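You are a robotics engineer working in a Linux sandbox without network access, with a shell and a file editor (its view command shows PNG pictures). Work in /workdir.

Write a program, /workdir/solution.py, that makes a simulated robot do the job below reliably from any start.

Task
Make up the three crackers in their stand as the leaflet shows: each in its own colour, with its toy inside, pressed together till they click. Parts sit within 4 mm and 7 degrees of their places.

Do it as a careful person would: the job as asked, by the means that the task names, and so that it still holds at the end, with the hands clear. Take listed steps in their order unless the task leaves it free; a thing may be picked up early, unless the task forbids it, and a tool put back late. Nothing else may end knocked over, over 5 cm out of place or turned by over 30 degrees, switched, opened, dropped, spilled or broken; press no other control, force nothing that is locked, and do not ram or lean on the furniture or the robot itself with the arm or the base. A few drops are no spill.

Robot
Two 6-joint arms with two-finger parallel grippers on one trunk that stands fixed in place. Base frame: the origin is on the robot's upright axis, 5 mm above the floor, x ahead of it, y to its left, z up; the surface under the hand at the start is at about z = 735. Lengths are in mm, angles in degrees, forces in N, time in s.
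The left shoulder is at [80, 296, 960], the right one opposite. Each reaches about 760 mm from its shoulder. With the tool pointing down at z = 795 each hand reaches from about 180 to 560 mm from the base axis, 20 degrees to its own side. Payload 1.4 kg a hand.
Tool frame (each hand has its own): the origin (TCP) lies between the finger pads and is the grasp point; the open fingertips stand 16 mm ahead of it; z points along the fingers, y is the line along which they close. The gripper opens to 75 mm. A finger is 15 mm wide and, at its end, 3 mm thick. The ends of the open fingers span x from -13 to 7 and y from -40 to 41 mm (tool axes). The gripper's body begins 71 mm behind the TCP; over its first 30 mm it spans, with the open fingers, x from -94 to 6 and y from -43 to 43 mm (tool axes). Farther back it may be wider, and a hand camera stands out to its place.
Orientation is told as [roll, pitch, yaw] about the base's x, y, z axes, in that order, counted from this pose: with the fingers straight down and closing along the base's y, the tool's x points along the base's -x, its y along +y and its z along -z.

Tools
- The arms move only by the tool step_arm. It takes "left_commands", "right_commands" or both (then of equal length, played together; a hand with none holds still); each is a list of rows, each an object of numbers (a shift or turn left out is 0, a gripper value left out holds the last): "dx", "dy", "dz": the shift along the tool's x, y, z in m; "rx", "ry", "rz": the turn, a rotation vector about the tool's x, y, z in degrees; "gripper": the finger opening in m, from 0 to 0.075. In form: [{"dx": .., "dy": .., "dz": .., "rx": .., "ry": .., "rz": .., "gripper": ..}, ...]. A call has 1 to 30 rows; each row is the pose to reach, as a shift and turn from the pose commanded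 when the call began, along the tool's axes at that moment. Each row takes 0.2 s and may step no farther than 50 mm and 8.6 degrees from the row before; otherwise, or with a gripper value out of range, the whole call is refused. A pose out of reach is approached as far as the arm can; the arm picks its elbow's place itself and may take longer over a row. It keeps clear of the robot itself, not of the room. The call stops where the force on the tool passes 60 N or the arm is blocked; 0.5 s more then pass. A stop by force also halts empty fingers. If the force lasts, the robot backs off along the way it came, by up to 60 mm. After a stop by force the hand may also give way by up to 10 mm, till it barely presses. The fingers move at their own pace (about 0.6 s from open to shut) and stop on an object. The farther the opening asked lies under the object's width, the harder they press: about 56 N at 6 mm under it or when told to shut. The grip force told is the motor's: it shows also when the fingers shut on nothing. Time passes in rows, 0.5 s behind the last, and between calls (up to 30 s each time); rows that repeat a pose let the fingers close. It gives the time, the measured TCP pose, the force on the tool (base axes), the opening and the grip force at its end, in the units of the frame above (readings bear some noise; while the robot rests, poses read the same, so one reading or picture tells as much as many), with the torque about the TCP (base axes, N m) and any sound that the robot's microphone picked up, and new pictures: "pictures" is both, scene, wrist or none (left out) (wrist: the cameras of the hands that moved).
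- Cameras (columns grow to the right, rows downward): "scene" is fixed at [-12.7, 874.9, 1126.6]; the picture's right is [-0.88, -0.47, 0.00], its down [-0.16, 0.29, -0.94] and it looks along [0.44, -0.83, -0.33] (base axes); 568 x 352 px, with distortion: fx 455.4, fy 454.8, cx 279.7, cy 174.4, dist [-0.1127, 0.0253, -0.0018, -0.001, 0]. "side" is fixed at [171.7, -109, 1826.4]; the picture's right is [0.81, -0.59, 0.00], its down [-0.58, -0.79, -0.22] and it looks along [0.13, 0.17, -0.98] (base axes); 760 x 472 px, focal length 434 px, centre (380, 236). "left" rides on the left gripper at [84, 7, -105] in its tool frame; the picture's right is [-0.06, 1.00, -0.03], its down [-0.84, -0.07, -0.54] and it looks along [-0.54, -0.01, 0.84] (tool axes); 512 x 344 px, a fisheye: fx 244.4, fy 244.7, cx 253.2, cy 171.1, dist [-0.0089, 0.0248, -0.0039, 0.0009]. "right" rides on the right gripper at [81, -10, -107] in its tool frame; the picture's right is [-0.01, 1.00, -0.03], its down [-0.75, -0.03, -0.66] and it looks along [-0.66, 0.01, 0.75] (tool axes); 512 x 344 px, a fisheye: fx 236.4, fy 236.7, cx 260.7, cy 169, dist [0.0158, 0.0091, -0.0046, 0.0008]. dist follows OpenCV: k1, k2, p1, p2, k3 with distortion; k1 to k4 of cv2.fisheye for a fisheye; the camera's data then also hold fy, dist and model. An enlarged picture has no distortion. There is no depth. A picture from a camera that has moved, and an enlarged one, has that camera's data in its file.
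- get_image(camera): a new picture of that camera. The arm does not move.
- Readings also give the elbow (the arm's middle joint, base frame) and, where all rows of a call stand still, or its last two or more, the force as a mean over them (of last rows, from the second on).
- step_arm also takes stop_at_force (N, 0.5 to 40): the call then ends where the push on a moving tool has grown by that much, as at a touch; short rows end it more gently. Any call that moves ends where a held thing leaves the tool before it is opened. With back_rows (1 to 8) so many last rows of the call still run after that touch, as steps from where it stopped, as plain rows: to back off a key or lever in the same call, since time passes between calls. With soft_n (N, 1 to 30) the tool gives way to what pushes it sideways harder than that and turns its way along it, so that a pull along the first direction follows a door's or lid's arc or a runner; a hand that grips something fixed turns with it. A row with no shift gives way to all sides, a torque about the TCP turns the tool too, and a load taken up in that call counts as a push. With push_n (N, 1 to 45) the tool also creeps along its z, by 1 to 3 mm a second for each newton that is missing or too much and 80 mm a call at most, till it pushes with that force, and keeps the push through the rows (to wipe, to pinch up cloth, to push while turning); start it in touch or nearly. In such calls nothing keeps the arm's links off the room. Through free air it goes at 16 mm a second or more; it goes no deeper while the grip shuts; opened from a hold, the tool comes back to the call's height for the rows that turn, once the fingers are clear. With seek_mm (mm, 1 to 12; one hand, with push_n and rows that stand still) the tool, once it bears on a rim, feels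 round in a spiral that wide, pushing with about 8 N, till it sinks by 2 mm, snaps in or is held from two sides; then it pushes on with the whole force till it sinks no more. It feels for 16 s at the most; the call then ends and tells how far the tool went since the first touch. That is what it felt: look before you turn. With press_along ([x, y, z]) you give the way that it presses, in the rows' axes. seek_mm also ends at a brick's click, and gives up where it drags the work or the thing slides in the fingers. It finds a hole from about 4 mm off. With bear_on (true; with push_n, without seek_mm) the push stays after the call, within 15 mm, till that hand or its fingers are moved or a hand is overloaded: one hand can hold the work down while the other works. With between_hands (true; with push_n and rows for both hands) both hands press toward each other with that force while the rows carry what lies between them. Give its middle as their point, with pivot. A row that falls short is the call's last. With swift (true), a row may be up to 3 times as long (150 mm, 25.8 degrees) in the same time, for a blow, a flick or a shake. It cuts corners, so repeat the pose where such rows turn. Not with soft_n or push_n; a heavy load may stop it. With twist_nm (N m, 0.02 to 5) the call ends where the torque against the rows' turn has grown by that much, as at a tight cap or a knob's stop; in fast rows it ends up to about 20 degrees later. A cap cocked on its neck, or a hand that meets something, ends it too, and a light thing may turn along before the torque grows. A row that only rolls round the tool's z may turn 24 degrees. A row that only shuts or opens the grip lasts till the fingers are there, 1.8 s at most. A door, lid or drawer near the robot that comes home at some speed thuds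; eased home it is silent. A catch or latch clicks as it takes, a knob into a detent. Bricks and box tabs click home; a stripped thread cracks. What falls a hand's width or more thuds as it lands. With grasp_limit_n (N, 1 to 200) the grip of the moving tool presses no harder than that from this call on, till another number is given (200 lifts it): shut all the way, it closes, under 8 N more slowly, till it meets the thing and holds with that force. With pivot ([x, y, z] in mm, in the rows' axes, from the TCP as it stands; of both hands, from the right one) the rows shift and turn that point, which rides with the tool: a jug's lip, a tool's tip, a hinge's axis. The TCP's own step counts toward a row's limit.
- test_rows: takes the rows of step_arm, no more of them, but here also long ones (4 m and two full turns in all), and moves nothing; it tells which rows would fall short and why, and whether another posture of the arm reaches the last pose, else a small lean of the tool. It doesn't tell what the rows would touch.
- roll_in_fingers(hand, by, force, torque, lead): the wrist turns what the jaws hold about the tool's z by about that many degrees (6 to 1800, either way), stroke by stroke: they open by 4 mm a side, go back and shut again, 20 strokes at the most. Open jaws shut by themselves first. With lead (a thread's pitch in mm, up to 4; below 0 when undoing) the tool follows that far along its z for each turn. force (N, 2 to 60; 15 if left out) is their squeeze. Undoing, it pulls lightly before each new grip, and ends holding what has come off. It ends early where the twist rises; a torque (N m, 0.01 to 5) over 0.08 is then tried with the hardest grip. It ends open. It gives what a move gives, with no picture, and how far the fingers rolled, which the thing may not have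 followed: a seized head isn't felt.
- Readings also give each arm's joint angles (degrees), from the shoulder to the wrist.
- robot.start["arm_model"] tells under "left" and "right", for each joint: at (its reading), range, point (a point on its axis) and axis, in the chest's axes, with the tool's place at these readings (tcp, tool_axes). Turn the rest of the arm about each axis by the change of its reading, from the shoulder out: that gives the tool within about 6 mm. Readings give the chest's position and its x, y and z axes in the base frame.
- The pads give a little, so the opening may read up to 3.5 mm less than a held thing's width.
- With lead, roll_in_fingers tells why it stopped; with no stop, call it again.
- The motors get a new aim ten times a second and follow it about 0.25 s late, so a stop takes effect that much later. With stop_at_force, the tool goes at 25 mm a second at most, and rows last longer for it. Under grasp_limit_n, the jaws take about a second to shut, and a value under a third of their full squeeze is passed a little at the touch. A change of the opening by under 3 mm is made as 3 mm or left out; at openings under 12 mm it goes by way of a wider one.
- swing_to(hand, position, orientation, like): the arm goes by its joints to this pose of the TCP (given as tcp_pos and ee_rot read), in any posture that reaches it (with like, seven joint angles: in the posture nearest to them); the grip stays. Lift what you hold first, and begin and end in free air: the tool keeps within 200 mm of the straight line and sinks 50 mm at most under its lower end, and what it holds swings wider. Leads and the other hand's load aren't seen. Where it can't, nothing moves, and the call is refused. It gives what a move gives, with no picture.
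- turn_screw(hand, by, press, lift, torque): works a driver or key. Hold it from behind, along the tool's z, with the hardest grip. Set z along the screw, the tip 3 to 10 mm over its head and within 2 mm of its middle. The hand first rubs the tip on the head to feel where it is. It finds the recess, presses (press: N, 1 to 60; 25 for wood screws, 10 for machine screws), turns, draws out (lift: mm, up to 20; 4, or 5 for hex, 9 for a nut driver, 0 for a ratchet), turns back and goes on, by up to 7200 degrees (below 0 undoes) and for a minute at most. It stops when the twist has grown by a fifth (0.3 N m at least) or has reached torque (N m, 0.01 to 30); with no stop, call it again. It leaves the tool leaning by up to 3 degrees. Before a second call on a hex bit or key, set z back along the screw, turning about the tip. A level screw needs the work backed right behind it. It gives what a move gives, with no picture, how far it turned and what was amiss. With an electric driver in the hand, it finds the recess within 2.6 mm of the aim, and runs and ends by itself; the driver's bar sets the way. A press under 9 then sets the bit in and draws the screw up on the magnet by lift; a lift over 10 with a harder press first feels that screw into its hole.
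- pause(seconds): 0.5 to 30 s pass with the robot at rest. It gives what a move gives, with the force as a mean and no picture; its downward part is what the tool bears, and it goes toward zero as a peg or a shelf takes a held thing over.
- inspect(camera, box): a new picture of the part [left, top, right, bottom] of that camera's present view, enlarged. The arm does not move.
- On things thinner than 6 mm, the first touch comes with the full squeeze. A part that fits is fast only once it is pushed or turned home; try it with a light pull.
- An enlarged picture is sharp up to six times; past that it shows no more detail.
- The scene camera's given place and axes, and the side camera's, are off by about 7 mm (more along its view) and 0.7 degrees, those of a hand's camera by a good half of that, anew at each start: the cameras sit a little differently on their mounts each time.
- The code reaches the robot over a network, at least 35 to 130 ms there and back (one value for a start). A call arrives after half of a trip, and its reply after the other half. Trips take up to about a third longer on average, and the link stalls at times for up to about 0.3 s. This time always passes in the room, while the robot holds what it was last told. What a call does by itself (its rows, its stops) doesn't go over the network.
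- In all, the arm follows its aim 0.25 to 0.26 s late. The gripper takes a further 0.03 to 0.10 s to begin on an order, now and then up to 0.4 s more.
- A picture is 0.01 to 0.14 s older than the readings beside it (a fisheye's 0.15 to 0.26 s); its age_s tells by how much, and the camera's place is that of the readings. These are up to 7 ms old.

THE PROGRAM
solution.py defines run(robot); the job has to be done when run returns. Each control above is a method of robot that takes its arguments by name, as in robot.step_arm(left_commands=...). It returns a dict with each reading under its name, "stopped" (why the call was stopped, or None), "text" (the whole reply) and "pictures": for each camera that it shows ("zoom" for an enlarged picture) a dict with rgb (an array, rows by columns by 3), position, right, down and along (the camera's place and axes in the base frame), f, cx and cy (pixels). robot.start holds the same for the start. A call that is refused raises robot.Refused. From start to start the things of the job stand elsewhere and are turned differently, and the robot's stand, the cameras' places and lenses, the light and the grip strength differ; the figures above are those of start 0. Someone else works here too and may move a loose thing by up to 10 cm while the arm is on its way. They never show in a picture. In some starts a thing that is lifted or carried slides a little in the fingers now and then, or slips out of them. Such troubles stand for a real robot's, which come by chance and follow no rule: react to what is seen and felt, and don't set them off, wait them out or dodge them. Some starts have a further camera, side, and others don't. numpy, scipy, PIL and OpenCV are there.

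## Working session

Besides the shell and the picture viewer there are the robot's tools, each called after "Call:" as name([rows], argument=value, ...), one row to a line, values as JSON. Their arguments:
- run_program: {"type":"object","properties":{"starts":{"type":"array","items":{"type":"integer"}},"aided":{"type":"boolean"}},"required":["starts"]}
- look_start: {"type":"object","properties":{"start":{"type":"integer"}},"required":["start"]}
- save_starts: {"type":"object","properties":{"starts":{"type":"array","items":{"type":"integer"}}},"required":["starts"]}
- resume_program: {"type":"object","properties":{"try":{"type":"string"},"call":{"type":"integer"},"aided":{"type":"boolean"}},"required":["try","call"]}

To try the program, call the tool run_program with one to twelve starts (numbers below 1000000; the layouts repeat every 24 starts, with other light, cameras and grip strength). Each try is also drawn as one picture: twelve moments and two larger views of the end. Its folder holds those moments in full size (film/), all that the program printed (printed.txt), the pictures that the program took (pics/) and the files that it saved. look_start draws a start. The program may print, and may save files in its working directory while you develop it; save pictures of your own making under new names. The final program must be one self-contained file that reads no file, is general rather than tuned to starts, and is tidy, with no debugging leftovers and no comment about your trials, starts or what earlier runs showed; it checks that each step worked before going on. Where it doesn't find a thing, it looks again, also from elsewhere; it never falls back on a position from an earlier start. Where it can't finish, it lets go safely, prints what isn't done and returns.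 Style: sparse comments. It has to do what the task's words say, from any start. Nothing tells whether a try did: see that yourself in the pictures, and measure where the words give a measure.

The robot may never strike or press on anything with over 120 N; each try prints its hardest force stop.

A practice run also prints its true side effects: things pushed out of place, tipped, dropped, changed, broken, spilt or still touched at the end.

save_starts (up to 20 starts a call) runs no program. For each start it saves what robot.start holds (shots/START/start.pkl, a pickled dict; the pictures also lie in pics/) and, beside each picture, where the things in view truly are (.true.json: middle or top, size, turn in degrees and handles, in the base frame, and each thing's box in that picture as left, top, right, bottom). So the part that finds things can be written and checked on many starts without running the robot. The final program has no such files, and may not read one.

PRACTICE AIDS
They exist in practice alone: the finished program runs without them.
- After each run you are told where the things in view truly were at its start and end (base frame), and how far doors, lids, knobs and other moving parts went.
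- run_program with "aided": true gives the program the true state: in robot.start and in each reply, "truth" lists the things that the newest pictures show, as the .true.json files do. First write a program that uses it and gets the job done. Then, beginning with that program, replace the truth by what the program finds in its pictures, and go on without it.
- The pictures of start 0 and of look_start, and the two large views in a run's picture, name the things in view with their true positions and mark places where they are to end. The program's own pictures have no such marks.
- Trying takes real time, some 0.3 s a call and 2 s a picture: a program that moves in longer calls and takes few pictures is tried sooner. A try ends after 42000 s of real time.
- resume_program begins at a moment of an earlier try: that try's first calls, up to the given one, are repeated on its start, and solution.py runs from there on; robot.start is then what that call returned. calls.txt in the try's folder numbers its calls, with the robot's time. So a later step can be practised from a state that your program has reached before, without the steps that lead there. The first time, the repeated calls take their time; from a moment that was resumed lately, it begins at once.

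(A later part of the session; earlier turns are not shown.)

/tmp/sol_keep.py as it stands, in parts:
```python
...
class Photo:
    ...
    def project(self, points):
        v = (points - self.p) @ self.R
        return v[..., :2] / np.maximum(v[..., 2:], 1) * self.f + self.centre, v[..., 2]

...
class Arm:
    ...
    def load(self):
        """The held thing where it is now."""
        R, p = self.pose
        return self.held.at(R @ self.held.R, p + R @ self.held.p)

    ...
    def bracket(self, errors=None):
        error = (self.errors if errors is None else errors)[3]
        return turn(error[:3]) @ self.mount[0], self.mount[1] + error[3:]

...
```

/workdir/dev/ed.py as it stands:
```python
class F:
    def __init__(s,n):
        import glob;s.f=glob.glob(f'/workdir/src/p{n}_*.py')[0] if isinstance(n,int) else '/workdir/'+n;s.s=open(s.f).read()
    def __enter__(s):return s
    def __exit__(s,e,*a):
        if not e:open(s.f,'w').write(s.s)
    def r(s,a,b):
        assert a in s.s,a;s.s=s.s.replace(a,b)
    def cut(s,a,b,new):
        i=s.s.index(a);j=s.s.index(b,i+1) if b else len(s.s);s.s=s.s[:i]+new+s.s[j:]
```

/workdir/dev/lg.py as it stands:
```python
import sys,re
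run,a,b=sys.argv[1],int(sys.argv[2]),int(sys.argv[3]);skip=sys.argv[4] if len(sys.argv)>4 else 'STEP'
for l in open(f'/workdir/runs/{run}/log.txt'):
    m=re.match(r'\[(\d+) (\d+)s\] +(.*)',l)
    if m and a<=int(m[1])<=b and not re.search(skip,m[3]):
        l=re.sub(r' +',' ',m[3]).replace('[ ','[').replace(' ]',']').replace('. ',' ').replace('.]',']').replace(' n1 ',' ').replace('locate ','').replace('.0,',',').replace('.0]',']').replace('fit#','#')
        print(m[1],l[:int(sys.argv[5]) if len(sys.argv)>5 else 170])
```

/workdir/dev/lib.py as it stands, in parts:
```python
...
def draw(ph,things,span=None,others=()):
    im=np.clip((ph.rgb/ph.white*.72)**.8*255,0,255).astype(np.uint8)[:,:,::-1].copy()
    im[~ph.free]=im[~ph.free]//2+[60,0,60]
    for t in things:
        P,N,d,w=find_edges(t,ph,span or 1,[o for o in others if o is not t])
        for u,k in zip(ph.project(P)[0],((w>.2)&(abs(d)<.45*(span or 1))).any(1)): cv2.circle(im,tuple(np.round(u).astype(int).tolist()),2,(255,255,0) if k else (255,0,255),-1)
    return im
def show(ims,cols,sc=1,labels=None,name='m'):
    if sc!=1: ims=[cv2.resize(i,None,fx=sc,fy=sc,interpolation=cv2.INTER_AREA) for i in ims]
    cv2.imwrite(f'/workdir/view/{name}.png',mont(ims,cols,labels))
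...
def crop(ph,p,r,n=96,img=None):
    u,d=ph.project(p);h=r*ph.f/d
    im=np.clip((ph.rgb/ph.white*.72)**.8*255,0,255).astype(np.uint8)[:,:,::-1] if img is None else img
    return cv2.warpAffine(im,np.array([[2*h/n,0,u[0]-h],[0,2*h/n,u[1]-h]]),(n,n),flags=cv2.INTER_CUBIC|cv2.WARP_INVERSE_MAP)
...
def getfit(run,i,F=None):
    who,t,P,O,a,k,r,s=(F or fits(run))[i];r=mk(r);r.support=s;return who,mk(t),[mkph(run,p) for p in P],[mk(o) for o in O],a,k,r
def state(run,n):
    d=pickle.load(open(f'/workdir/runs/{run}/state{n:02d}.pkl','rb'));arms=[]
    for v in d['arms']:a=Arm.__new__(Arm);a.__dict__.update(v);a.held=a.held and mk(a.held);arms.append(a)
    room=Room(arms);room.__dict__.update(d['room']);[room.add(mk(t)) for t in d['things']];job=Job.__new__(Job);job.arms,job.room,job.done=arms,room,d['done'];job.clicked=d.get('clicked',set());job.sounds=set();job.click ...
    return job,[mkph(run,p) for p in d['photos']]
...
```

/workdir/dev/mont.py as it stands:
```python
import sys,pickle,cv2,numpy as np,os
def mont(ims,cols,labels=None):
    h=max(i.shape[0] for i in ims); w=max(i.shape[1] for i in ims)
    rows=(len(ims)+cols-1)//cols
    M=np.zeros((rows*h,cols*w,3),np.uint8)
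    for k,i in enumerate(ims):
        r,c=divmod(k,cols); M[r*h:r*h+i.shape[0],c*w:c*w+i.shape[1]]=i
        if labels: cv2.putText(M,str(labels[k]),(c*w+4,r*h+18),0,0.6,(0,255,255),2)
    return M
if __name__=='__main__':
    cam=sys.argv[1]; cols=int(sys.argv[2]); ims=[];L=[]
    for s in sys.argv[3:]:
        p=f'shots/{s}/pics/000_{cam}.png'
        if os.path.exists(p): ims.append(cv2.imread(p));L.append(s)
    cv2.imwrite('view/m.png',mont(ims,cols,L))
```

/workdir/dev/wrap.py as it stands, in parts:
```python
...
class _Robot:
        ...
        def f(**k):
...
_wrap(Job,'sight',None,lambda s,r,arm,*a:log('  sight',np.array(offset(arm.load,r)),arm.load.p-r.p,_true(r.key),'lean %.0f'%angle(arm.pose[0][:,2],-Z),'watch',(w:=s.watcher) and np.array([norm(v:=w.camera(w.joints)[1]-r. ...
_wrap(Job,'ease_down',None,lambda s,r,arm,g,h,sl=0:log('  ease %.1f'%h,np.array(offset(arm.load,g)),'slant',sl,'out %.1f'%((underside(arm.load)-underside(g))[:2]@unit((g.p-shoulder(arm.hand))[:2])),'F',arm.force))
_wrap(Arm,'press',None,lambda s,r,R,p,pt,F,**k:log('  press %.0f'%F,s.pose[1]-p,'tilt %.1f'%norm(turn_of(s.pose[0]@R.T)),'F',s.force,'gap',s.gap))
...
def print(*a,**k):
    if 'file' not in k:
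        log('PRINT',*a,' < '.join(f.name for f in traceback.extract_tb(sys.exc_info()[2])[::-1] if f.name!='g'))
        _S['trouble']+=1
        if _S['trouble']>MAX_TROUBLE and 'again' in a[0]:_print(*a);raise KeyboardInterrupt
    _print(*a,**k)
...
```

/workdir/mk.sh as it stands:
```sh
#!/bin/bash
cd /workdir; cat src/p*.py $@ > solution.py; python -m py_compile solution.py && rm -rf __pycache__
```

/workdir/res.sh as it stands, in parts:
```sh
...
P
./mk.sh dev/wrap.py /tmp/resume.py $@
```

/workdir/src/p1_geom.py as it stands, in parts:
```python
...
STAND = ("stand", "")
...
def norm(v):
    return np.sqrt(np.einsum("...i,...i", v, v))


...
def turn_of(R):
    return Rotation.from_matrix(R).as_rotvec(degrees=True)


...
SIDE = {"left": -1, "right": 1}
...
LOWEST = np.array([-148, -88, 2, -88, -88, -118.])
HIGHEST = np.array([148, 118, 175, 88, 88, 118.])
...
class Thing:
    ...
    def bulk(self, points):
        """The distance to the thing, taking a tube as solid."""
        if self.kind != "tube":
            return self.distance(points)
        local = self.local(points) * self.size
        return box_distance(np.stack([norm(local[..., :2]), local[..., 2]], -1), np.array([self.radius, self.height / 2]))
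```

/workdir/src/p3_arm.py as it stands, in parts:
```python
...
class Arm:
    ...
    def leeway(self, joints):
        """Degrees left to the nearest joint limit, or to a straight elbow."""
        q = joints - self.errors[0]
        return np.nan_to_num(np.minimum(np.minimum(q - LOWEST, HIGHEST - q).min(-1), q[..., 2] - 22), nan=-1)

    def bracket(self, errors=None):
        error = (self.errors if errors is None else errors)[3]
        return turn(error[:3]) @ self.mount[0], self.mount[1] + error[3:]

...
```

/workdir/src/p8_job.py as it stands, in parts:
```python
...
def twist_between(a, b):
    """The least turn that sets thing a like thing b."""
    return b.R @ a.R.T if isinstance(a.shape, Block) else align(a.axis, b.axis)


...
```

```bash
cd /workdir && cat src/p7_plan.py src/p5_room.py
```

```text
# ---------------------------------------------------------------- choosing grasps

# heights above a part's underside at which it can be gripped, with their cost
GRIP_HEIGHTS = {"foot": {54: 0, 11: 2}, "tube": {68: 0, 52: .3, 36: 1, 20: 2}, "crown": {56: 0, 12: 3},
                "die": {12: 0}, "bell": {16.5: 0}, "toadstool": {15.5: 0, 5: 6}}
BACK_OFF = 55
CLEAR, GRAZING = 1.2, -2.5
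HOVER = {"foot": 45, "toy": 40, "tube": 60, "crown": 40}
DEPTH = {"foot": Stand.SOCKET_DEPTH, "toy": 0, "tube": PLUG, "crown": PLUG}
PUSH_FITS = "tube", "crown"


def grips(thing):
    """Tool poses on an upright thing, in its axes, and their cost."""
    toy = thing.kind == "toy"
    heights = GRIP_HEIGHTS[str(thing) if toy else thing.kind]
    depths = {9: 0, 12: 8} if toy else {1: 0, 8: 1.5}
    sides = np.arange(0, 360, 90) if str(thing) == "die" else [0]
    height, depth, lean, side = lattice(list(heights), list(depths), np.arange(-180, 180, 10), sides).T
    R = spin(Z, side) @ spin(Y, -lean) @ DOWN
    p = Z * (height[:, None] - thing.shape.height / 2) * thing.size - apply(R, np.c_[depth / 3 - 3, 0 * depth, depth])
    return R, p, np.array([heights[h] + depths[d] for h, d in zip(height, depth)])


def turns_of(thing):
    """The orientations in which the thing looks the same."""
    if str(thing) == "die":
        return thing.R[None]
    return thing.R @ spin(Z, heading(thing.R[2]) + np.arange(0, 360, 10))


class Options:
    """For each grip, the cheapest way for an arm to have it on a thing at rest, and to come and go."""

    def __init__(self, room, arm, thing, grip_R, grip_p, wanted=None, rise=40, least=CLEAR, push=0.):
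        self.arm, self.thing = arm, thing
        turns, things = turns_of(thing), room.others(thing) + [thing]
        R, p = turns @ grip_R[:, None], thing.p + apply(turns, grip_p[:, None])
        joints = np.array([arm.solve(R, p + shift) for shift in (0, Z * rise / 2, Z * rise, *(-R[..., 2] * d for d in (18, 36, BACK_OFF)))])
        leeway = arm.leeway(joints).min(0)
        if wanted is not None:
            leeway[~wanted] = -1
        k = np.nonzero(leeway > 3)
        cost, opening = np.full(leeway.shape, np.inf), np.zeros(leeway.shape)
        strain = jacobian(arm.hand, joints[0][k], thing.p)[..., 2] * -push * np.degrees(1) / STIFFNESS
        leeway[k] = np.minimum(leeway[k], arm.leeway(joints[0][k] + strain))
        cost[k] = 12 / np.maximum(leeway[k], 1) + (angle(R[k][..., 2], -Z) / 60) ** 2 + (norm(strain[:, 3:]) / 8) ** 2
        k = np.nonzero(leeway > 3)
        clear = room.gap(arm, joints[0][k], 2 * thing.radius + 7, things) > least
        k, gaps = (k[0][clear], k[1][clear]), np.full(leeway.shape, -9.)
        sight = np.linspace(arm.camera(joints[0][k])[1], thing.p - Z * thing.stature, 11)[:8]
        cost[k] += np.interp(np.min([other.bulk(sight).min(0) for other in things[:-1]], 0), [0, 14], [10, 0])
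        shut = room.gap(arm, joints[:3, k[0], k[1]], 2 * thing.radius, things[:-1]).min(0)
        for width in 2 * thing.radius + np.array([7, 11, 18]):
            gap = room.gap(arm, joints[[0, 3, 4, 5]][:, k[0], k[1]], width, things).min(0)
            gap = np.minimum(gap, shut) + width / 1000
            opening[k], gaps[k] = np.where(gap > gaps[k], width, opening[k]), np.maximum(gap, gaps[k])
        cost = np.where(gaps > least, cost + 15 / np.maximum(gaps, 1) + 6 * np.maximum(1 - gaps, 0), np.inf)
        best = np.arange(len(cost)), cost.argmin(1)
        self.cost, self.R, self.p, self.opening, self.gap = cost[best], R[best], p[best], opening[best], gaps[best]


def base_key(kind, colour):
    return STAND if kind == "foot" else ("tube" if kind == "crown" else "foot", colour)


def seat(room, kind, colour):
    """Where a part belongs, from the part that it rests on."""
    part, base = Thing(kind, colour, room.size), room.things[base_key(kind, colour)]
    if kind == "foot":
        point = [(COLOURS.index(colour) - 1) * Stand.PITCH, Stand.SOCKET_Y, 10 - Stand.SOCKET_DEPTH]
    else:
        point = Z * (base.shape.height / 2 - (0 if kind == "toy" else PLUG))
    return part.at(spin(Z, heading(room.things[STAND].R[:, 0])), base.world(point) + Z * part.height / 2)


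def rests(room, thing, lying, count=8):
    """Poses in which the thing could be set down on free parts of the mat."""
    points = TABLE[::2, ::2].reshape(-1, 3) + Z * (room.floor + 15)
    points = points[room.off_mat(points) < -thing.reach - 12 * lying]
    space = room.clearance(room.arms[0], np.c_[points, np.zeros(len(points))][:, None], [], ground=False)
    space = np.min([space, *(other.bulk(points) - 15 * (other.key == STAND) for other in room.others(thing))], 0)
    poses, tilt = [], lying * (96 if str(thing) == "toadstool" and thing.axis[2] < -.8 else thing.lying)
    for _ in range(count):
        if space.max() > (thing.reach if lying else thing.radius) + 8:
            spot = points[space.argmax()]
            space[norm(points - spot) < 70] = 0
            for yaw in np.arange(0, 360, 60 if lying else 120 if str(thing) == "die" else 360) + room.rng.uniform(0, 60):
                poses.append(thing.at(spin(Z, yaw) @ spin(X, tilt), spot))
                poses[-1].p[2] = room.floor + poses[-1].stature
    return poses


class Plan:
    """The cheapest grip and arm that serve both to take a thing and to put it somewhere."""

    def __init__(self, takes, puts, grip_cost, final=True):
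        costs = np.array([take.cost + put.cost + grip_cost for take, put in zip(takes, puts)])
        i, k = np.unravel_index(costs.argmin(), costs.shape)
        self.cost, self.arm, self.thing, self.goal, self.final = costs[i, k], takes[i].arm, takes[i].thing, puts[i].thing, final
        self.R, self.p, self.opening = takes[i].R[k], takes[i].p[k], takes[i].opening[k]


def cheapest(plans):
    return min(plans, key=lambda plan: plan.cost)


def plan_for(room, thing, least=CLEAR):
    """Take the thing straight to its seat or, where that is awkward, to a rest for a new grip."""
    (grip_R, grip_p, cost), goal = grips(thing), seat(room, *thing.key)
    cost = cost + 2 * room.rng.random(len(cost)) * room.mishaps[thing.key]
    takes = [Options(room, arm, thing, grip_R, grip_p, least=least) for arm in room.arms]
    puts = [Options(room, arm, goal, grip_R, grip_p, rise=HOVER[goal.kind]) for arm in room.arms]
    eyes = grip_p + grip_R @ room.arms[0].mount[1] + Z * thing.height / 2
    blind = (thing.kind != "foot") * np.interp(angle(eyes, Z), [10, 28], [9, 0])
    best = Plan(takes, puts, cost + blind)
    for lying, bearable in (False, 16), (True, 40):
        if best.cost > bearable + 10 * room.detours[thing.key]:
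            for rest in rests(room, thing, lying, 4 if lying else 8):
                between = [Options(room, take.arm, rest, grip_R, grip_p, np.minimum(take.cost, put.cost) < max(30, take.cost.min() + 5))
                           for take, put in zip(takes, puts)]
                plan = Plan(takes, between, cost, False)
                onward = min(Plan(between, puts, cost + blind).cost, room.rng.uniform(45, 65) + 20 * lying)
                plan.cost += onward + 3 + 10 * room.detours[thing.key]
                best = cheapest([best, plan])
    return best


def hemmed_in(room, thing):
    """Whether the growing crackers could come to bar the way to a thing."""
    if room.things[STAND].bulk(thing.p[None])[0] > 200:
        return False
    future = copy.copy(room)
    future.things = {STAND: room.things[STAND]}
    for key in PARTS[:PARTS.index((thing.kind, COLOURS[-1])) + 1]:
        future.add(seat(future, *key))
    return all(Options(future, arm, thing, *grips(thing)[:2]).cost.min() > 12 for arm in room.arms)


def plan_aside(room, thing):
    """Take a thing to a free place at which it stays within reach."""
    grip_R, grip_p, cost = grips(thing)
    takes = [Options(room, arm, thing, grip_R, grip_p) for arm in room.arms]
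    plans = [Plan(takes, [Options(room, take.arm, rest, grip_R, grip_p, take.cost < 30) for take in takes], cost, False)
             for lying in (False, True) for rest in rests(room, thing, lying, 5) if norm(rest.p - thing.p) > 60]
    plans = sorted(plans, key=lambda plan: plan.cost) + [Plan(takes, takes, np.inf)]
    return next(plan for plan in plans if np.isinf(plan.cost) or not hemmed_in(room, plan.goal))


def next_plan(room, due, loose):
    """Free any loose part that would get hemmed in; else take the easiest one that is due; else make room for that."""
    for thing in loose:
        if room.detours[thing.key] < 3 and hemmed_in(room, thing):
            plan = plan_for(room, thing) if thing in due else plan_aside(room, thing)
            if plan.cost < 30:
                return plan
    for least in CLEAR, GRAZING:
        plan = cheapest(plan_for(room, thing, least) for thing in due)
        if np.isfinite(plan.cost):
            return plan
    for wanted, other in sorted(itertools.product(due, loose), key=lambda pair: norm(pair[0].p - pair[1].p)):
        if 0 < norm(other.p - wanted.p) < 150 and room.detours[other.key] < 4:
            plan = plan_aside(room, other)
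            if np.isfinite(plan.cost):
                return plan
    raise Trouble(f"neither hand can take the {due[0]}")


# ---------------------------------------------------------------- what is where

MAT_THICKNESS = 9
PLUG = 9.8
TRUNK = np.array([140, 400, 885])
OTHER_HAND = np.array([(-10, 0, -20, 60), (-44, 0, -80, 75), (30, 0, -120, 30), (92, 0, -120, 40)])


def hand_balls(arm, opening):
    """The hand as balls (x, y, z, radius) in the tool frame, with more margin the farther from the tips."""
    balls = []
    for z in (14.5, 10, 5, 0, -6, -13, -21, -30, -40, -51, -62):
        back, thick = (np.interp(z, FINGER[:, 0], FINGER[:, k]) for k in (1, 2))
        for x in np.linspace(back + thick / 2, 6 - thick / 2, int((6 - back) / max(5, thick)) + 1):
            balls += [(x, side * (opening + thick) / 2, z, thick / 2) for side in (-1, 1)]
    balls += [(x, y, -79, 18) for x, y in lattice(np.linspace(-80, -6, 4), np.linspace(-46, 46, 5))]
    balls += [(-44, 0, z, 36) for z in (-110, -140, -170)] + [(-80, 0, -106, 20)]
    R, p = arm.bracket()
    camera = np.r_[p - 19 * R[:, 2], 26]
    return np.vstack([balls, camera, np.linspace(np.r_[camera[:3], 12], [0, 0, camera[2], 12], 6)])


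def arm_balls(arm, joints):
    _, _, points, axes = chain(arm.hand, joints)
    root, elbow, wrist, knuckle = (points[..., k, :] for k in (1, 2, 3, 4))
    centres = [knuckle, knuckle - 68 * axes[..., 4, :], *np.linspace(wrist, elbow, 6), *np.linspace(elbow, root, 6)[1:]]
    return np.concatenate([np.stack(centres, -2), np.full(joints.shape[:-1] + (len(centres), 1), 50)], -1)


def thing_balls(thing):
    heights = np.linspace(-1, 1, 3) * max(thing.shape.height / 2 - thing.shape.radius / 2, 0)
    return np.c_[thing.world(heights[:, None] * Z), np.full(3, thing.radius * 1.12)]


def placed(balls, R, p):
    centres = balls[:, :3] @ inverse(R) + p[..., None, :]
    return np.concatenate([centres, np.broadcast_to(balls[:, 3:], centres.shape[:-1] + (1,))], -1)


def find_leaflets(points, floor):
    """The slanting leaflets, each as the planes (normals, offsets) that enclose it."""
    rng, leaflets, points = np.random.default_rng(0), [], points[(points[:, 2] > floor + 20) & (points[:, 2] < floor + 270)]
    while len(points) > 25 and len(leaflets) < 2:
        a, b = points[rng.integers(len(points), size=(2, 3000))]
        fronts = unit(np.cross(b - a, Z))
        normals = -np.sign(fronts[:, :1]) * fronts * .866 + Z / 2
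        near = abs(points @ normals.T - (normals * a).sum(1)) < 2
        near &= (norm(points[:, None] - a) < 400) & (abs(fronts[:, 0]) > .5)
        k = (np.where(points[:, 2] > floor + 75, 1, .3) @ near).argmax()
        if (points[near[:, k], 2] > floor + 75).sum() < 7:
            break
        along, front = unit(np.cross(Z, normals[k])), normals[k] @ a[k]
        low, high = np.percentile(points[near[:, k]] @ along, [1.5, 98.5])
        leaflets.append((np.array([normals[k], along, -along, Z]),
                         np.array([front + 1, max(high + 22, low + 400), -min(low - 22, high - 400), floor + 268])))
        points = points[(points @ leaflets[-1][0].T - leaflets[-1][1]).max(1) > 10]
    return leaflets


class Room:
    """The things found so far and everything else that the arms must keep off."""

    def __init__(self, arms):
        self.arms, self.things, self.leaflets, self.clutter = arms, {}, [], None
        self.floor, self.mat, self.size, self.rng = 750., None, 1., np.random.default_rng(0)
        self.mishaps, self.detours = dict.fromkeys(PARTS, 0), dict.fromkeys(PARTS, 0)

    def add(self, thing):
        self.things[thing.key] = thing
        return thing

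    def others(self, thing):
        return [t for t in self.things.values() if t.key != thing.key]

    def ground(self, points):
        """The height of the mat or the table under points."""
        if self.mat is None:
            return np.full(points.shape[:-1], self.floor)
        return self.floor - MAT_THICKNESS * np.clip(self.off_mat(points) / 4 - .5, 0, 1)

    def bed(self, thing, points):
        """The height at which the thing would come to rest at each point."""
        height = self.ground(points)
        for other in self.others(thing):
            if other.key == STAND or (thing.kind, other.kind) == ("toy", "foot") and other.axis[2] > .98:
                over = (abs(other.local(points * [1, 1, 0] + other.p * Z)) < [other.shape.extent(X), other.shape.radius, 9]).all(-1)
                height = np.where(over, other.p[2] + other.height / 2, height)
        return height

    def off_mat(self, points):
        R, middle, half = self.mat
        return (abs((points[..., :2] - middle) @ R) - half).max(-1)

    def nearness(self, points):
        """1 on the mat and less away from it, where other work lies about."""
        return 1. if self.mat is None else 1 / (1 + (np.maximum(self.off_mat(points), 0) / 220) ** 2)

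    def clearance(self, arm, balls, things=None, ground=True):
        """The least gap between each set of balls and the room."""
        points, radii = balls[..., :3], balls[..., 3]
        gaps = box_distance(points, TRUNK) - 32
        if ground:
            gaps = np.minimum(gaps, points[..., 2] - self.ground(points))
        for normals, offsets in self.leaflets:
            gaps = np.minimum(gaps, (points @ normals.T - offsets).max(-1))
        other = self.arms[arm is self.arms[0]]
        for ball in np.vstack([arm_balls(other, other.joints), placed(OTHER_HAND, *other.pose)]):
            gaps = np.minimum(gaps, norm(points - ball[:3]) - ball[3])
        for thing in self.things.values() if things is None else things:
            near = norm(points - thing.p) < thing.reach + radii + 30
            gaps[near] = np.minimum(gaps[near], thing.bulk(points[near]))
        if self.clutter is not None:
            low = points[..., 2] - radii < self.floor + 100
            gaps[low] = np.minimum(gaps[low], self.clutter.query(points[low], distance_upper_bound=60)[0])
        return (gaps - radii).min(-1)

    def gap(self, arm, joints, opening, things=None, load=None):
        """The clearance of the arm, and of a load given in the tool frame, at each set of joint angles."""
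        hand = placed(np.vstack([hand_balls(arm, opening)] + ([thing_balls(load)] if load else [])), *arm.forward(joints))
        forearm, upper_arm = np.split(arm_balls(arm, joints), [8], -2)
        gaps = self.clearance(arm, np.concatenate([hand, forearm], -2), things)
        for ball in np.moveaxis(upper_arm, -2, 0)[1:, ..., None, :]:
            gaps = np.minimum(gaps, (norm(hand[..., :3] - ball[..., :3]) - hand[..., 3] - ball[..., 3]).min(-1))
        return gaps

    def viewpoint(self, arm, things, elevation, eyes=(), balls=np.zeros((0, 4)), keep_off=np.zeros((0, 4))):
        """Joint angles for a clear view of the things, at right angles in plan to the views from the other eyes."""
        points = np.vstack([thing.surface[::4] for thing in things])
        middle, others = points.mean(0), [t for t in self.things.values() if all(t.key != thing.key for thing in things)]
        q = self.rng.uniform([-80, -50, 30, -60, -80, -105], [80, 70, 150, 80, 80, 105], (120000, 6))
        q[:, 0] += heading(middle - shoulder(arm.hand))
        R, p = arm.camera(q)
        aside, cost = angle(R @ [0, -.25, 1], middle - p), norm(middle - p) / 130 + norm(q - arm.joints) / 300
        cost += (aside / 25) ** 2 + ((90 - angle(p - middle, Z) - elevation) / 22) ** 2
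        for eye in eyes:
            cost += 2.5 * np.cos(np.radians(heading(p - middle) - heading(eye - middle))) ** 2
        k = np.flatnonzero((aside < 30) & (abs(angle(R @ [0, 1, .25], middle - p) - 90) < 13) & (arm.leeway(q) > 4))
        k = k[np.argsort(cost[k])[:2500]]
        k = k[self.gap(arm, q[k], arm.gap) > 35]
        own = np.concatenate([placed(OTHER_HAND, *arm.forward(q[k])), arm_balls(arm, q[k])], 1)
        k = k[(norm(own[:, :, None, :3] - keep_off[:, :3]) - own[:, :, None, 3] - keep_off[:, 3] > 30).all((1, 2))][:120]
        if not len(k):
            raise Trouble(f"the {arm.hand} hand has no view of the {things[0]}")
        fingers = placed(hand_balls(arm, 75)[:-7], *arm.forward(q[k]))
        hidden = np.array([screened(points, eye, others, np.vstack([balls, own])).mean() for eye, own in zip(p[k], fingers)])
        return q[k[(cost[k] + 7 * hidden).argmin()]]

    def route(self, arm, goal, opening):
        """Joint angles to pass through on a clear way to the goal."""
        rng, ends = self.rng, np.array([arm.joints, goal])
        (R, p), end_gaps = arm.forward(ends), self.gap(arm, ends, opening, load=arm.held)
        nodes = [arm.solve(R, p + Z * up - unit((p - shoulder(arm.hand)) * [1, 1, 0]) * back)
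                 for up, back in ((50, 0), (110, 0), (60, 60), (120, 80), (200, 60), (140, 200), (240, 200))]
        for margin, (spread, count) in itertools.product((25, 15, 8), ((18, 150), (30, 40), (40, 90))):
            q = np.vstack(nodes + [ends[0] + rng.random((count, 1)) * (ends[1] - ends[0]) + rng.normal(0, spread, (count, 6))])
            q = q[arm.leeway(q) > 3]
            q = np.vstack([ends, q[self.gap(arm, q, opening, load=arm.held) > margin]])
            marks = np.c_[arm.forward(q)[1], q * [3, 3, 2, 2, 2, 1]]
            lengths, checked = norm(marks[:, None] - marks) + 40, set()
            for _ in range(250):
                before = dijkstra(lengths, indices=1, return_predecessors=True)[1]
                way = [0]
                while before[way[-1]] >= 0:
                    way.append(before[way[-1]])
                for a, b in set(zip(way, way[1:])) - checked:
                    path = np.linspace(q[a], q[b], int(lengths[a, b] / 14))
                    away = norm(np.c_[arm.forward(path)[1], path][:, None] - np.c_[p, ends])
                    if (self.gap(arm, path, opening, load=arm.held) < np.minimum((end_gaps - 2 + away / 8).min(1), margin)).any():
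                        lengths[a, b] = lengths[b, a] = 0
                        break
                    checked.add((a, b))
                else:
                    if way[-1] == 1:
                        return q[way[1:]]
                    break
        raise Trouble(f"no clear way for the {arm.hand} arm")
```

```bash
cd /workdir/dev && cat lib.py && ls ../runs/020_start57 | grep -v "^p[0-9]" | head -60 && python - <<'E'
import pickle,numpy as np
np.set_printoptions(precision=2,suppress=True,linewidth=200)
for n in 5,6,7,8:
    d=pickle.load(open(f'/workdir/runs/020_start57/state{n:02d}.pkl','rb'))
    for a in d['arms']:print(n,a['hand'],a['lag'].ravel())
    print([(t[0],t[1],t[4].round()) for t in d['things'] if t[0]=='toy'])
print(d['room']['leaflets'],d['room']['mat'],d['room']['floor'])
E
python lg.py 020_start57 249 270 'xxx' 220;python lg.py 020_start57 420 2000 'fit#|sight|press |TEXT|lower|ease|STEP|final|touched|tamping|SOUND' 160 | head -70
```

```text
import os;os.environ["OPENBLAS_NUM_THREADS"]="1"
import glob,sys,pickle,os,time
for _f in sorted(glob.glob('/workdir/src/p*.py')): exec(compile(open(_f).read(),_f,'exec'))
from mont import mont
np.set_printoptions(precision=2,suppress=True,linewidth=170)
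def draw(ph,things,span=None,others=()):
    im=np.clip((ph.rgb/ph.white*.72)**.8*255,0,255).astype(np.uint8)[:,:,::-1].copy()
    im[~ph.free]=im[~ph.free]//2+[60,0,60]
    for t in things:
        P,N,d,w=find_edges(t,ph,span or 1,[o for o in others if o is not t])
        for u,k in zip(ph.project(P)[0],((w>.2)&(abs(d)<.45*(span or 1))).any(1)): cv2.circle(im,tuple(np.round(u).astype(int).tolist()),2,(255,255,0) if k else (255,0,255),-1)
    return im
def show(ims,cols,sc=1,labels=None,name='m'):
    if sc!=1: ims=[cv2.resize(i,None,fx=sc,fy=sc,interpolation=cv2.INTER_AREA) for i in ims]
    cv2.imwrite(f'/workdir/view/{name}.png',mont(ims,cols,labels))
class Replay:
    def __init__(s,run): s.L=pickle.load(open(f'/workdir/runs/{run}/log.pkl','rb'));s.start=s.L[0][2]
    def inspect(s,**k): return s.cur
def replay(run):
    rb=Replay(run);arms=[Arm(rb,h,set()) for h in SIDE];P=[];T={}
    for n,k,o in rb.L:
        for t in o.get('truth') or []:T.setdefault(t['name'],t)
        if 'left_tcp_pos' in o:
            for a in arms:a.read(o)
        if n=='inspect' and k['camera'] in SIDE:
            rb.cur=o;ph=arms[k['camera']=='right'].photo(k['box']);ph.box=k['box'];P.append(ph)
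    return arms,P,T
S6=[0,1,2,3,5,6,7,8,9,10,11,36]
def tname(kind,c): return 'cracker stand' if kind=='stand' else {'red':'wooden die','green':'little brass bell','blue':'toy toadstool'}[c] if kind=='toy' else f'{c} cracker {kind}'
KEYS=[('stand','')]+[(k,c) for k in('foot','toy','tube','crown') for c in COLOURS]
def tthings(T,k,c):
    t=T.get(tname(k,c));s=T['cracker stand']['size'][0]/260
    return [] if t is None else [Thing(k,c,s,spin(Z,t['yaw'])@spin(X,g*t['tilt']),np.array(t['centre'],float)) for g in((1,-1) if t['tilt'] else (1,))]
def cached(s):
    arms,P,T,pts=pickle.load(open(f'/tmp/c{s}.pkl','rb'));R,t=pickle.load(open(f'/tmp/al{s}.pkl','rb'));W=[p for p in P if p.box==WIDE_VIEW]
    for a in arms:a.white=find_white([p for p in W if p.arm is a])
    for p in P:p.white=p.arm.white
    true=lambda k:[x.at(R.T@x.R,(x.p-t)@R) for x in tthings(T,*k)]
    return arms,P,W,T,pts,true
def crop(ph,p,r,n=96,img=None):
    u,d=ph.project(p);h=r*ph.f/d
    im=np.clip((ph.rgb/ph.white*.72)**.8*255,0,255).astype(np.uint8)[:,:,::-1] if img is None else img
    return cv2.warpAffine(im,np.array([[2*h/n,0,u[0]-h],[0,2*h/n,u[1]-h]]),(n,n),flags=cv2.INTER_CUBIC|cv2.WARP_INVERSE_MAP)
def mk(t): return Thing(*t)
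def mkph(run,d):
    im=cv2.imread(f'/workdir/runs/{run}/p{d["id"]:03d}.png',-1);p=Photo.__new__(Photo);p.rgb=im[:,:,2::-1].copy();p.free=im[:,:,3]>230;p.__dict__.update(d);return p
def fits(run): return pickle.load(open(f'/workdir/runs/{run}/fits.pkl','rb'))
def getfit(run,i,F=None):
    who,t,P,O,a,k,r,s=(F or fits(run))[i];r=mk(r);r.support=s;return who,mk(t),[mkph(run,p) for p in P],[mk(o) for o in O],a,k,r
def state(run,n):
    d=pickle.load(open(f'/workdir/runs/{run}/state{n:02d}.pkl','rb'));arms=[]
    for v in d['arms']:a=Arm.__new__(Arm);a.__dict__.update(v);a.held=a.held and mk(a.held);arms.append(a)
    room=Room(arms);room.__dict__.update(d['room']);[room.add(mk(t)) for t in d['things']];job=Job.__new__(Job);job.arms,job.room,job.done=arms,room,d['done'];job.clicked=d.get('clicked',set());job.sounds=set();job.click_force=12;job.doubts=dict.fromkeys(PARTS,0);job.watcher=None
    return job,[mkph(run,p) for p in d['photos']]
def survey(run):
    A,P=pickle.load(open(f'/workdir/runs/{run}/survey.pkl','rb'));arms=[];photos=[]
    for v in A:a=Arm.__new__(Arm);a.__dict__.update(v);arms.append(a)
    for v in P:p=Photo.__new__(Photo);p.__dict__.update(v);p.arm=arms[v['arm']=='right'];photos.append(p)
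    return arms,photos
calls.txt
film
film.png
fits.pkl
log.txt
pics
printed.txt
solution.py
state01.pkl
state02.pkl
state03.pkl
state04.pkl
state05.pkl
state06.pkl
state07.pkl
state08.pkl
state09.pkl
state10.pkl
state11.pkl
state12.pkl
state13.pkl
state14.pkl
state15.pkl
state16.pkl
state17.pkl
state18.pkl
state19.pkl
state20.pkl
state21.pkl
state22.pkl
state23.pkl
state24.pkl
state25.pkl
state26.pkl
state27.pkl
state28.pkl
state29.pkl
state30.pkl
state31.pkl
state32.pkl
state33.pkl
state34.pkl
5 left [-0.22 -0.14 -0.84 -0.39 -0.48 -0.67 -0.11  0.51 -0.08  0.49  0.48  0.41]
5 right [-0.56 -0.27 -0.74 -0.71 -0.36 -0.49  0.18  0.68  0.56  0.37  0.08  0.06]
[('toy', 'red', array([ 402., -108.,  759.])), ('toy', 'green', array([ 448., -151.,  760.])), ('toy', 'blue', array([ 619., -308.,  752.]))]
6 left [-0.25 -0.48 -0.71 -0.26 -0.5  -0.45  0.21  0.29  0.16  0.72  0.63  0.44]
6 right [-0.43 -0.69 -0.44 -0.56 -0.32 -0.27  0.18  0.71  0.31  0.57 -0.16 -0.07]
[('toy', 'red', array([ 402., -108.,  759.])), ('toy', 'blue', array([ 619., -308.,  752.])), ('toy', 'green', array([451.,  67., 845.]))]
7 left [-0.34 -0.64 -1.73 -0.54 -0.52 -0.33  0.26  1.29  0.7   1.1   0.56  0.35]
7 right [-0.72 -0.67 -1.29 -0.14 -0.75 -0.75  0.18  0.99  0.65  1.76  0.18  0.21]
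[('toy', 'red', array([ 409., -108.,  762.])), ('toy', 'green', array([452.,  68., 845.]))]
8 left [-0.34 -0.64 -1.73 -0.54 -0.52 -0.33  0.26  1.29  0.7   1.1   0.56  0.35]
8 right [-0.38 -0.57 -1.29 -0.16 -0.42 -0.69  0.28  1.35  0.29  1.3   0.32  0.59]
[('toy', 'red', array([ 409., -108.,  762.])), ('toy', 'green', array([452.,  68., 845.])), ('toy', 'blue', array([ 619., -308.,  752.]))]
[(array([[-0.86, -0.08,  0.5 ],
       [ 0.09, -1.  ,  0.  ],
       [-0.09,  1.  , -0.  ],
       [ 0.  ,  0.  ,  1.  ]]), array([-176.8 ,  193.57,  230.34, 1018.95])), (array([[-0.85, -0.16,  0.5 ],
       [ 0.18, -0.98,  0.  ],
       [-0.18,  0.98, -0.  ],
       [ 0.  ,  0.  ,  1.  ]]), array([-348.69, 1084.34, -587.77, 1018.95]))] (array([[-0.19, -0.98],
       [ 0.98, -0.19]]), array([418.3 ,  63.44]), array([360. , 137.5])) 750.9466291104936
249 STEP state6
249 == GRASP die left cost 12.4 final True lean 11 open 29
250 RESYNC left [0.4 2.1 -3.1 1.9 0.3 0.3] [-52.2 63.8 40.3 64 5.8 45.7] ['travel', 'grasp', 'step', 'work']
253 #122 grasp die s1.00 d[3.7 2.1 0.9] a3.1 tilt1.4
262 RESYNC left [-0.4 3.4 0.6 -1.7 0.7 0.1] [-52.6 70 36.5 60.4 5.3 45.2] ['line', 'settle', 'grasp', 'step']
264 RESYNC left [-0.1 3.3 0.6 -1.7 0.7 0] [-52.6 70.1 36.5 60.4 5.3 45.2] ['line', 'settle', 'grasp', 'step']
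267 PRINT Looking again: the fingers missed the die grasp < step < work
420 CHECK toadstool False clicked False TRUE [0 6 -0.1] tilt 0 base [463, -28, 794] 0
433 grasped True gap 25.7 of 26.8 [-0.7 1 -0.4]
467 CHECK toadstool True clicked False TRUE [0 0 -0.1] tilt 0 base [463, -28, 794] 0
468 TOY blue [0 0 0]
475 grasped True gap 47.2 of 48.2 [0.3 0.3 0.8]
478 SET DOWN [400 -250 775.1] state13
497 grasped True gap 47.3 of 48.2 [1.1 0.5 -0.3]
500 SET DOWN [390 -180 775.1] state15
519 grasped True gap 47.2 of 48.2 [1.1 0.2 -0.2]
522 SET DOWN [400 -250 775.1] state17
543 grasped True gap 47.2 of 48.2 [-0.2 -0.2 0.5]
546 SET DOWN [460 -210 775.1] state19
557 PRINT Looking again: neither hand can take the die next_plan < step < work
613 SEARCH state21
613 THINGS stand [446 68 762] t0 m0.00 | red tube [437 353 775] t90 m0.74 | green tube [465 237 774] t90 m0.59 | blue tube [325 156 773] t90 m0.57 | green crown [57
625 grasped True gap 22.0 of 22.3 [0.4 -0.4 -0.4]
654 CHECK die True clicked False TRUE [-1 0 -0.5] tilt 0 base [434, 158, 794] 0
655 TOY red [-1 0 0]
665 grasped True gap 47.0 of 48.2 [0.7 0.1 -0.2]
716 CHECK red tube False clicked False TRUE [0 0 0.6] tilt 0 base [434, 158, 794] 0
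718 == TAMP red tube
738 TOY red [1 0 0]
750 CHECK red tube True clicked True TRUE [0 0 -0.4] tilt 0 base [433, 158, 794] 0
760 grasped True gap 47.2 of 48.2 [-0.2 -0.1 0.1]
796 TOY blue [2 -2 1]
800 TOY blue [0 -1 0]
825 CHECK blue tube False clicked False TRUE [1 0 0.6] tilt 0 base [463, -28, 794] 0
827 == TAMP blue tube
873 CHECK blue tube True clicked True TRUE [0 0 -0.4] tilt 0 base [464, -28, 794] 0
887 grasped True gap 46.0 of 48.2 [-0.8 0.1 -0.1]
970 CHECK green tube False clicked False TRUE [0 0 0.6] tilt 0 base [447, 65, 794] 0
973 == TAMP green tube
1007 CHECK green tube True clicked True TRUE [0 0 -0.4] tilt 0 base [447, 65, 794] 0
1018 grasped True gap 47.0 of 48.2 [-0.1 -0.1 0.7]
1059 CHECK red crown False clicked False TRUE [0 -1 1.6] tilt 0 base [433, 158, 864] 0
1061 == TAMP red crown
1096 CHECK red crown True clicked True TRUE [0 0 0.6] tilt 0 base [433, 158, 864] 0
1108 grasped True gap 47.4 of 48.2 [0.2 -0.3 -0.5]
1152 CHECK green crown False clicked False TRUE [1 0 1.6] tilt 0 base [447, 65, 864] 0
1154 == TAMP green crown
1190 CHECK green crown True clicked True TRUE [0 0 0.6] tilt 0 base [447, 65, 864] 0
1201 grasped True gap 47.0 of 48.2 [-3 -0.5 0.3]
1234 CHECK blue crown False clicked False TRUE [0 0 1.6] tilt 0 base [464, -28, 864] 0
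1236 == TAMP blue crown
1237 RESYNC right [0.1 3 -4.6 1.5 0.2 0.1] [32.5 43.9 34.1 81.1 -1.5 -3.4] ['travel', 'tamp', 'step', 'work']
1269 CHECK blue crown True clicked True TRUE [0 0 0.6] tilt 0 base [464, -28, 864] 0
1271 PRINT All three crackers are made up 
1271 END real 2445 cpu 321
```

```bash
cd /workdir/dev && python - <<'E'
from lib import *
for n in 6,7,8,20,22:
    job,P=state('020_start57',n);t=job.room.things['toy','red'];print(n,t.p,t.R.ravel(),job.room.things['crown','red'].p,job.room.things[STAND].bulk(t.p[None]),job.room.floor)
    if job.room.clutter is not None:print('  clutter',job.room.clutter.query(t.p),job.room.clutter.n)
job,P=state('020_start57',7);t=job.room.things['toy','red']
ims=[crop(p,t.p,50,160,draw(p,[t])) for p in P if (lambda u:0<u[0]<p.rgb.shape[1] and 0<u[1]<p.rgb.shape[0])(p.project(t.p)[0])]
who,t0,ph,O,a,k,r=getfit('020_start57',122);ims.append(crop(ph[0],r.p,30,160,draw(ph[0],[r])))
show(ims,6)
E
```

```text
6 [ 402.44 -107.99  759.46] [-0.99 -0.11 -0.03  0.11 -0.99  0.02 -0.03  0.02  1.  ] [ 361.5  -180.86  774.27] [36.59] 750.9466291104936
  clutter (147.8549777488164, 172) 10407
7 [ 409.49 -108.07  762.37] [ 0.1   0.99 -0.05  0.99 -0.09  0.06  0.05 -0.05 -1.  ] [ 361.55 -181.31  774.23] [34.74] 750.9466291104936
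  clutter (155.06604473468002, 172) 10407
8 [ 409.49 -108.07  762.37] [ 0.1   0.99 -0.05  0.99 -0.09  0.06  0.05 -0.05 -1.  ] [ 361.55 -181.31  774.23] [34.74] 750.9466291104936
  clutter (248.62861088616563, 2616) 10217
20 [ 409.49 -108.07  762.37] [ 0.1   0.99 -0.05  0.99 -0.09  0.06  0.05 -0.05 -1.  ] [ 461.59 -210.61  773.43] [34.67] 750.9466291104936
  clutter (248.62861088616563, 2616) 10217
22 [ 409.43 -110.42  762.71] [-1.   -0.1   0.02  0.1  -1.   -0.01  0.02 -0.01  1.  ] [ 464.46 -211.37  774.69] [37.14] 750.9466291104936
  clutter (151.89453175421136, 10) 10481
```

View /workdir/view/m.png

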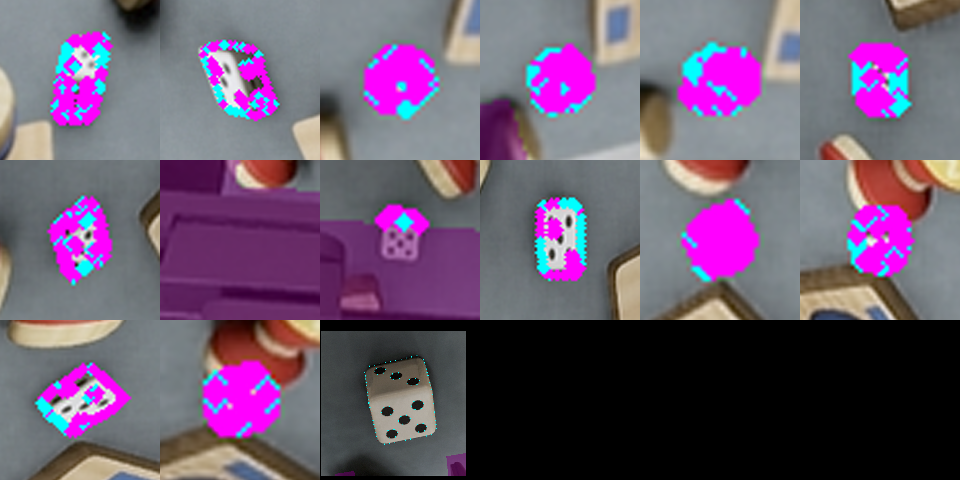

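```bash
cd /workdir/dev && cat > /tmp/e.py <<'E'
from ed import *
with F(8) as f:
    f.r('''if seen.merit < .15 or norm(seen.p - known.p) > 6:''','''if seen.merit < .15 or norm(seen.p - known.p) > 6 or norm(turn_of(twist_between(known, seen))) > 15:''')
E
PYTHONPATH=. python /tmp/e.py; grep -h -B1 -A3 "robot's body\|STOPPED" ../runs/020_*/log.txt | cut -c1-330 | grep -v fit#
```

```text
[121 227s] TEXT stopped in row 1 (right hand): the held thing left the tool; the commanded pose is now the measured one
[121 227s] STOPPED stopped in row 1 (right hand): the held thing left the tool; the commanded pose is now the measured one
[121 227s] RESYNC right [-0.2 -0.7 -1.1 -0.7 -0.5  0.4] [18.  49.7 65.5 51.8 -0.1  2.9] ['follow', 'line', 'settle', 'lower', 'insert']
[122 228s] PRINT Looking again: the right arm was stopped: stopped in row 1 (right hand): the held thing left the tool; the commanded pose is now the measured one. send < follow < line < settle < lower < insert < place < step < work
[132 249s] TEXT left hand out of reach, approached as far as the arm can: row 12 (row 12: joint 4 at its end (1 is at the shoulder); short by 8.0 mm and 3.0 degrees)
--
[184 314s] TEXT stopped in row 7 (left hand): the held thing left the tool; the commanded pose is now the measured one
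[184 314s] STOPPED stopped in row 7 (left hand): the held thing left the tool; the commanded pose is now the measured one
[184 314s] RESYNC left [ 0.2 -0.6 -0.5  0.4  0.2  0.2] [-10.5  14.4 119.7  32.6  13.8  45.8] ['follow', 'line', 'lift', 'step', 'work']
[185 315s] PRINT Looking again: the left arm was stopped: stopped in row 7 (left hand): the held thing left the tool; the commanded pose is now the measured one. send < follow < line < lift < step < work
[212 354s] RESYNC left [ 0.1  1.8 -3.2  1.7 -0.6 -0.4] [ 2.  34.  43.9 83.  -9.9 17.9] ['travel', 'survey', 'work', 'run', 'run', '<module>']
--
[479 732s] TEXT stopped in row 7 (left hand): the held thing left the tool; the commanded pose is now the measured one
[479 732s] STOPPED stopped in row 7 (left hand): the held thing left the tool; the commanded pose is now the measured one
[479 732s] RESYNC left [-0.2 -1.  -1.   0.7  0.1 -0.2] [ 16.9  61.7  55.9  74.1  14.3 -28.1] ['follow', 'line', 'lift', 'step', 'work']
[480 732s] PRINT Looking again: the left arm was stopped: stopped in row 7 (left hand): the held thing left the tool; the commanded pose is now the measured one. send < follow < line < lift < step < work
[541 817s] SEARCH state11
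--
[1019 1504s] TEXT left hand out of reach, approached as far as the arm can: row 18 (row 18: the arm would meet the robot's body; short by 4.0 mm and 0.0 degrees)
[1019 1504s] RESYNC left [  2.1  11.3   3.7 -15.5   0.    2.3] [-88.8  -2.7  90.   79.4 -40.1 -85.8] ['follow', 'travel', 'post_watcher', 'place', 'step']
--
[142 253s] TEXT right hand out of reach, approached as far as the arm can: row 19 (row 19: the arm would meet the robot's body; short by 21.0 mm and 2.0 degrees)
[142 253s] RESYNC right [ 4.5  3.4 -2.3 -0.3  1.9  2.7] [ 94.5   3.1 102.4  72.6  42.5  68.8] ['travel', 'post_watcher', 'place', 'step', 'work']
--
[969 1346s]   CHECK green crown True clicked True TRUE [ 0.   0.  -0.5] tilt 0 base [332.0, -7.0, 863.0] 0
[970 1348s] TEXT left hand out of reach, approached as far as the arm can: row 3 (row 3: the arm would meet the robot's body; short by 14.0 mm and 3.0 degrees)
[970 1348s] RESYNC left [151.3 -30.7   3.2  -8.3  67.6  40.5] [-95.8  15.7  95.9  81.7 -69.1 -38. ] ['follow', 'travel', 'park', 'work', 'run', 'run']
[971 1349s] PRINT Looking again: the left arm was stopped: it fell short. send < follow < travel < park < work
[1029 1431s] SEARCH state22
--
[88 174s] TEXT stopped in row 7 (left hand): the held thing left the tool; the commanded pose is now the measured one
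[88 174s] STOPPED stopped in row 7 (left hand): the held thing left the tool; the commanded pose is now the measured one
[88 174s] RESYNC left [-47.6  11.  -11.1  -6.6   3.2  21.8] [  9.2  36.7  80.6  46.6  -0.4 -12. ] ['follow', 'travel', 'place', 'step', 'work']
[89 175s] PRINT Looking again: the left arm was stopped: stopped in row 7 (left hand): the held thing left the tool; the commanded pose is now the measured one. send < follow < travel < place < step < work
[116 213s] RESYNC left [-0.2  1.5 -3.   1.7 -0.4 -0.4] [ 1.7 34.2 44.7 78.  -7.1 27.1] ['travel', 'survey', 'work', 'run', 'run', '<module>']
--
[1056 1493s] TEXT stopped in row 30 (right hand): the held thing left the tool; the commanded pose is now the measured one
[1056 1493s] STOPPED stopped in row 30 (right hand): the held thing left the tool; the commanded pose is now the measured one
[1056 1493s] SOUND heard: thud
[1056 1493s] RESYNC right [ 0.4 -0.5 -0.6 -0.6  0.6  0.2] [ 46.7  10.  118.5   9.7  50.  -23.3] ['follow', 'travel', 'place', 'step', 'work']
[1057 1494s] PRINT Looking again: the right arm was stopped: stopped in row 30 (right hand): the held thing left the tool; the commanded pose is now the measured one. send < follow < travel < place < step < work
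--
[977 1294s] TEXT stopped in row 7 (right hand): the held thing left the tool; the commanded pose is now the measured one
[977 1294s] STOPPED stopped in row 7 (right hand): the held thing left the tool; the commanded pose is now the measured one
[977 1294s] RESYNC right [ 0.4 -0.8 -0.5  0.6  0.1  0.4] [ 12.5  31.9 101.4  48.9   8.9 106.4] ['follow', 'line', 'lift', 'step', 'work']
[978 1294s] PRINT Looking again: the right arm was stopped: stopped in row 7 (right hand): the held thing left the tool; the commanded pose is now the measured one. send < follow < line < lift < step < work
[996 1323s] RESYNC left [-0.6 -2.8  4.6 -2.3 -0.1 -1.1] [ -9.1  37.8  31.4  87.5   7.9 -24. ] ['travel', 'survey', 'work', 'run', 'run', '<module>']
```

```bash
cd /workdir/dev && cat > /tmp/e.py <<'E'
from ed import *
with F(3) as f:
    f.cut('''        """Degrees left to the nearest joint limit, or to a straight elbow."""''','''    def bracket(''','''        """Degrees left to the nearest joint limit, to a straight elbow, or to swinging into the chest."""
        q = joints - self.errors[0]
        left = np.concatenate([q - LOWEST, HIGHEST - q, q[..., 2:3] - 22, 83 - SIDE[self.hand] * q[..., :1]], -1)
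        return np.nan_to_num(left.min(-1), nan=-1)

''')
with F('dev/wrap.py') as f:
    f.r("lambda s,r,arm,g,h,sl=0:","lambda s,r,arm,g,h:");f.r("'slant',sl,","")
E
PYTHONPATH=. python /tmp/e.py; cd .. && ./mk.sh dev/wrap.py && cd dev && (timeout 500 python mock.py 3 > /tmp/m1.txt 2>&1 & timeout 500 python mock.py 7 > /tmp/m2.txt 2>&1; wait; tail -n 5 /tmp/m1.txt /tmp/m2.txt | cut -c1-400)
```

```text
==> /tmp/m1.txt <==
3 12 cpu 80 calls 373 t 718 rfo4 gfo4 bfo4 gto4 bto4 rto16 btu6 rtu5 gtu7 gcr6 rcr7 bcr9

==> /tmp/m2.txt <==
7 12 cpu 142 calls 391 t 775 gfo4 bfo4 rfo5 bto5 gto5 rto8 gtu6 btu9 rtu13* rtu6 gcr5 bcr5 rcr8
```

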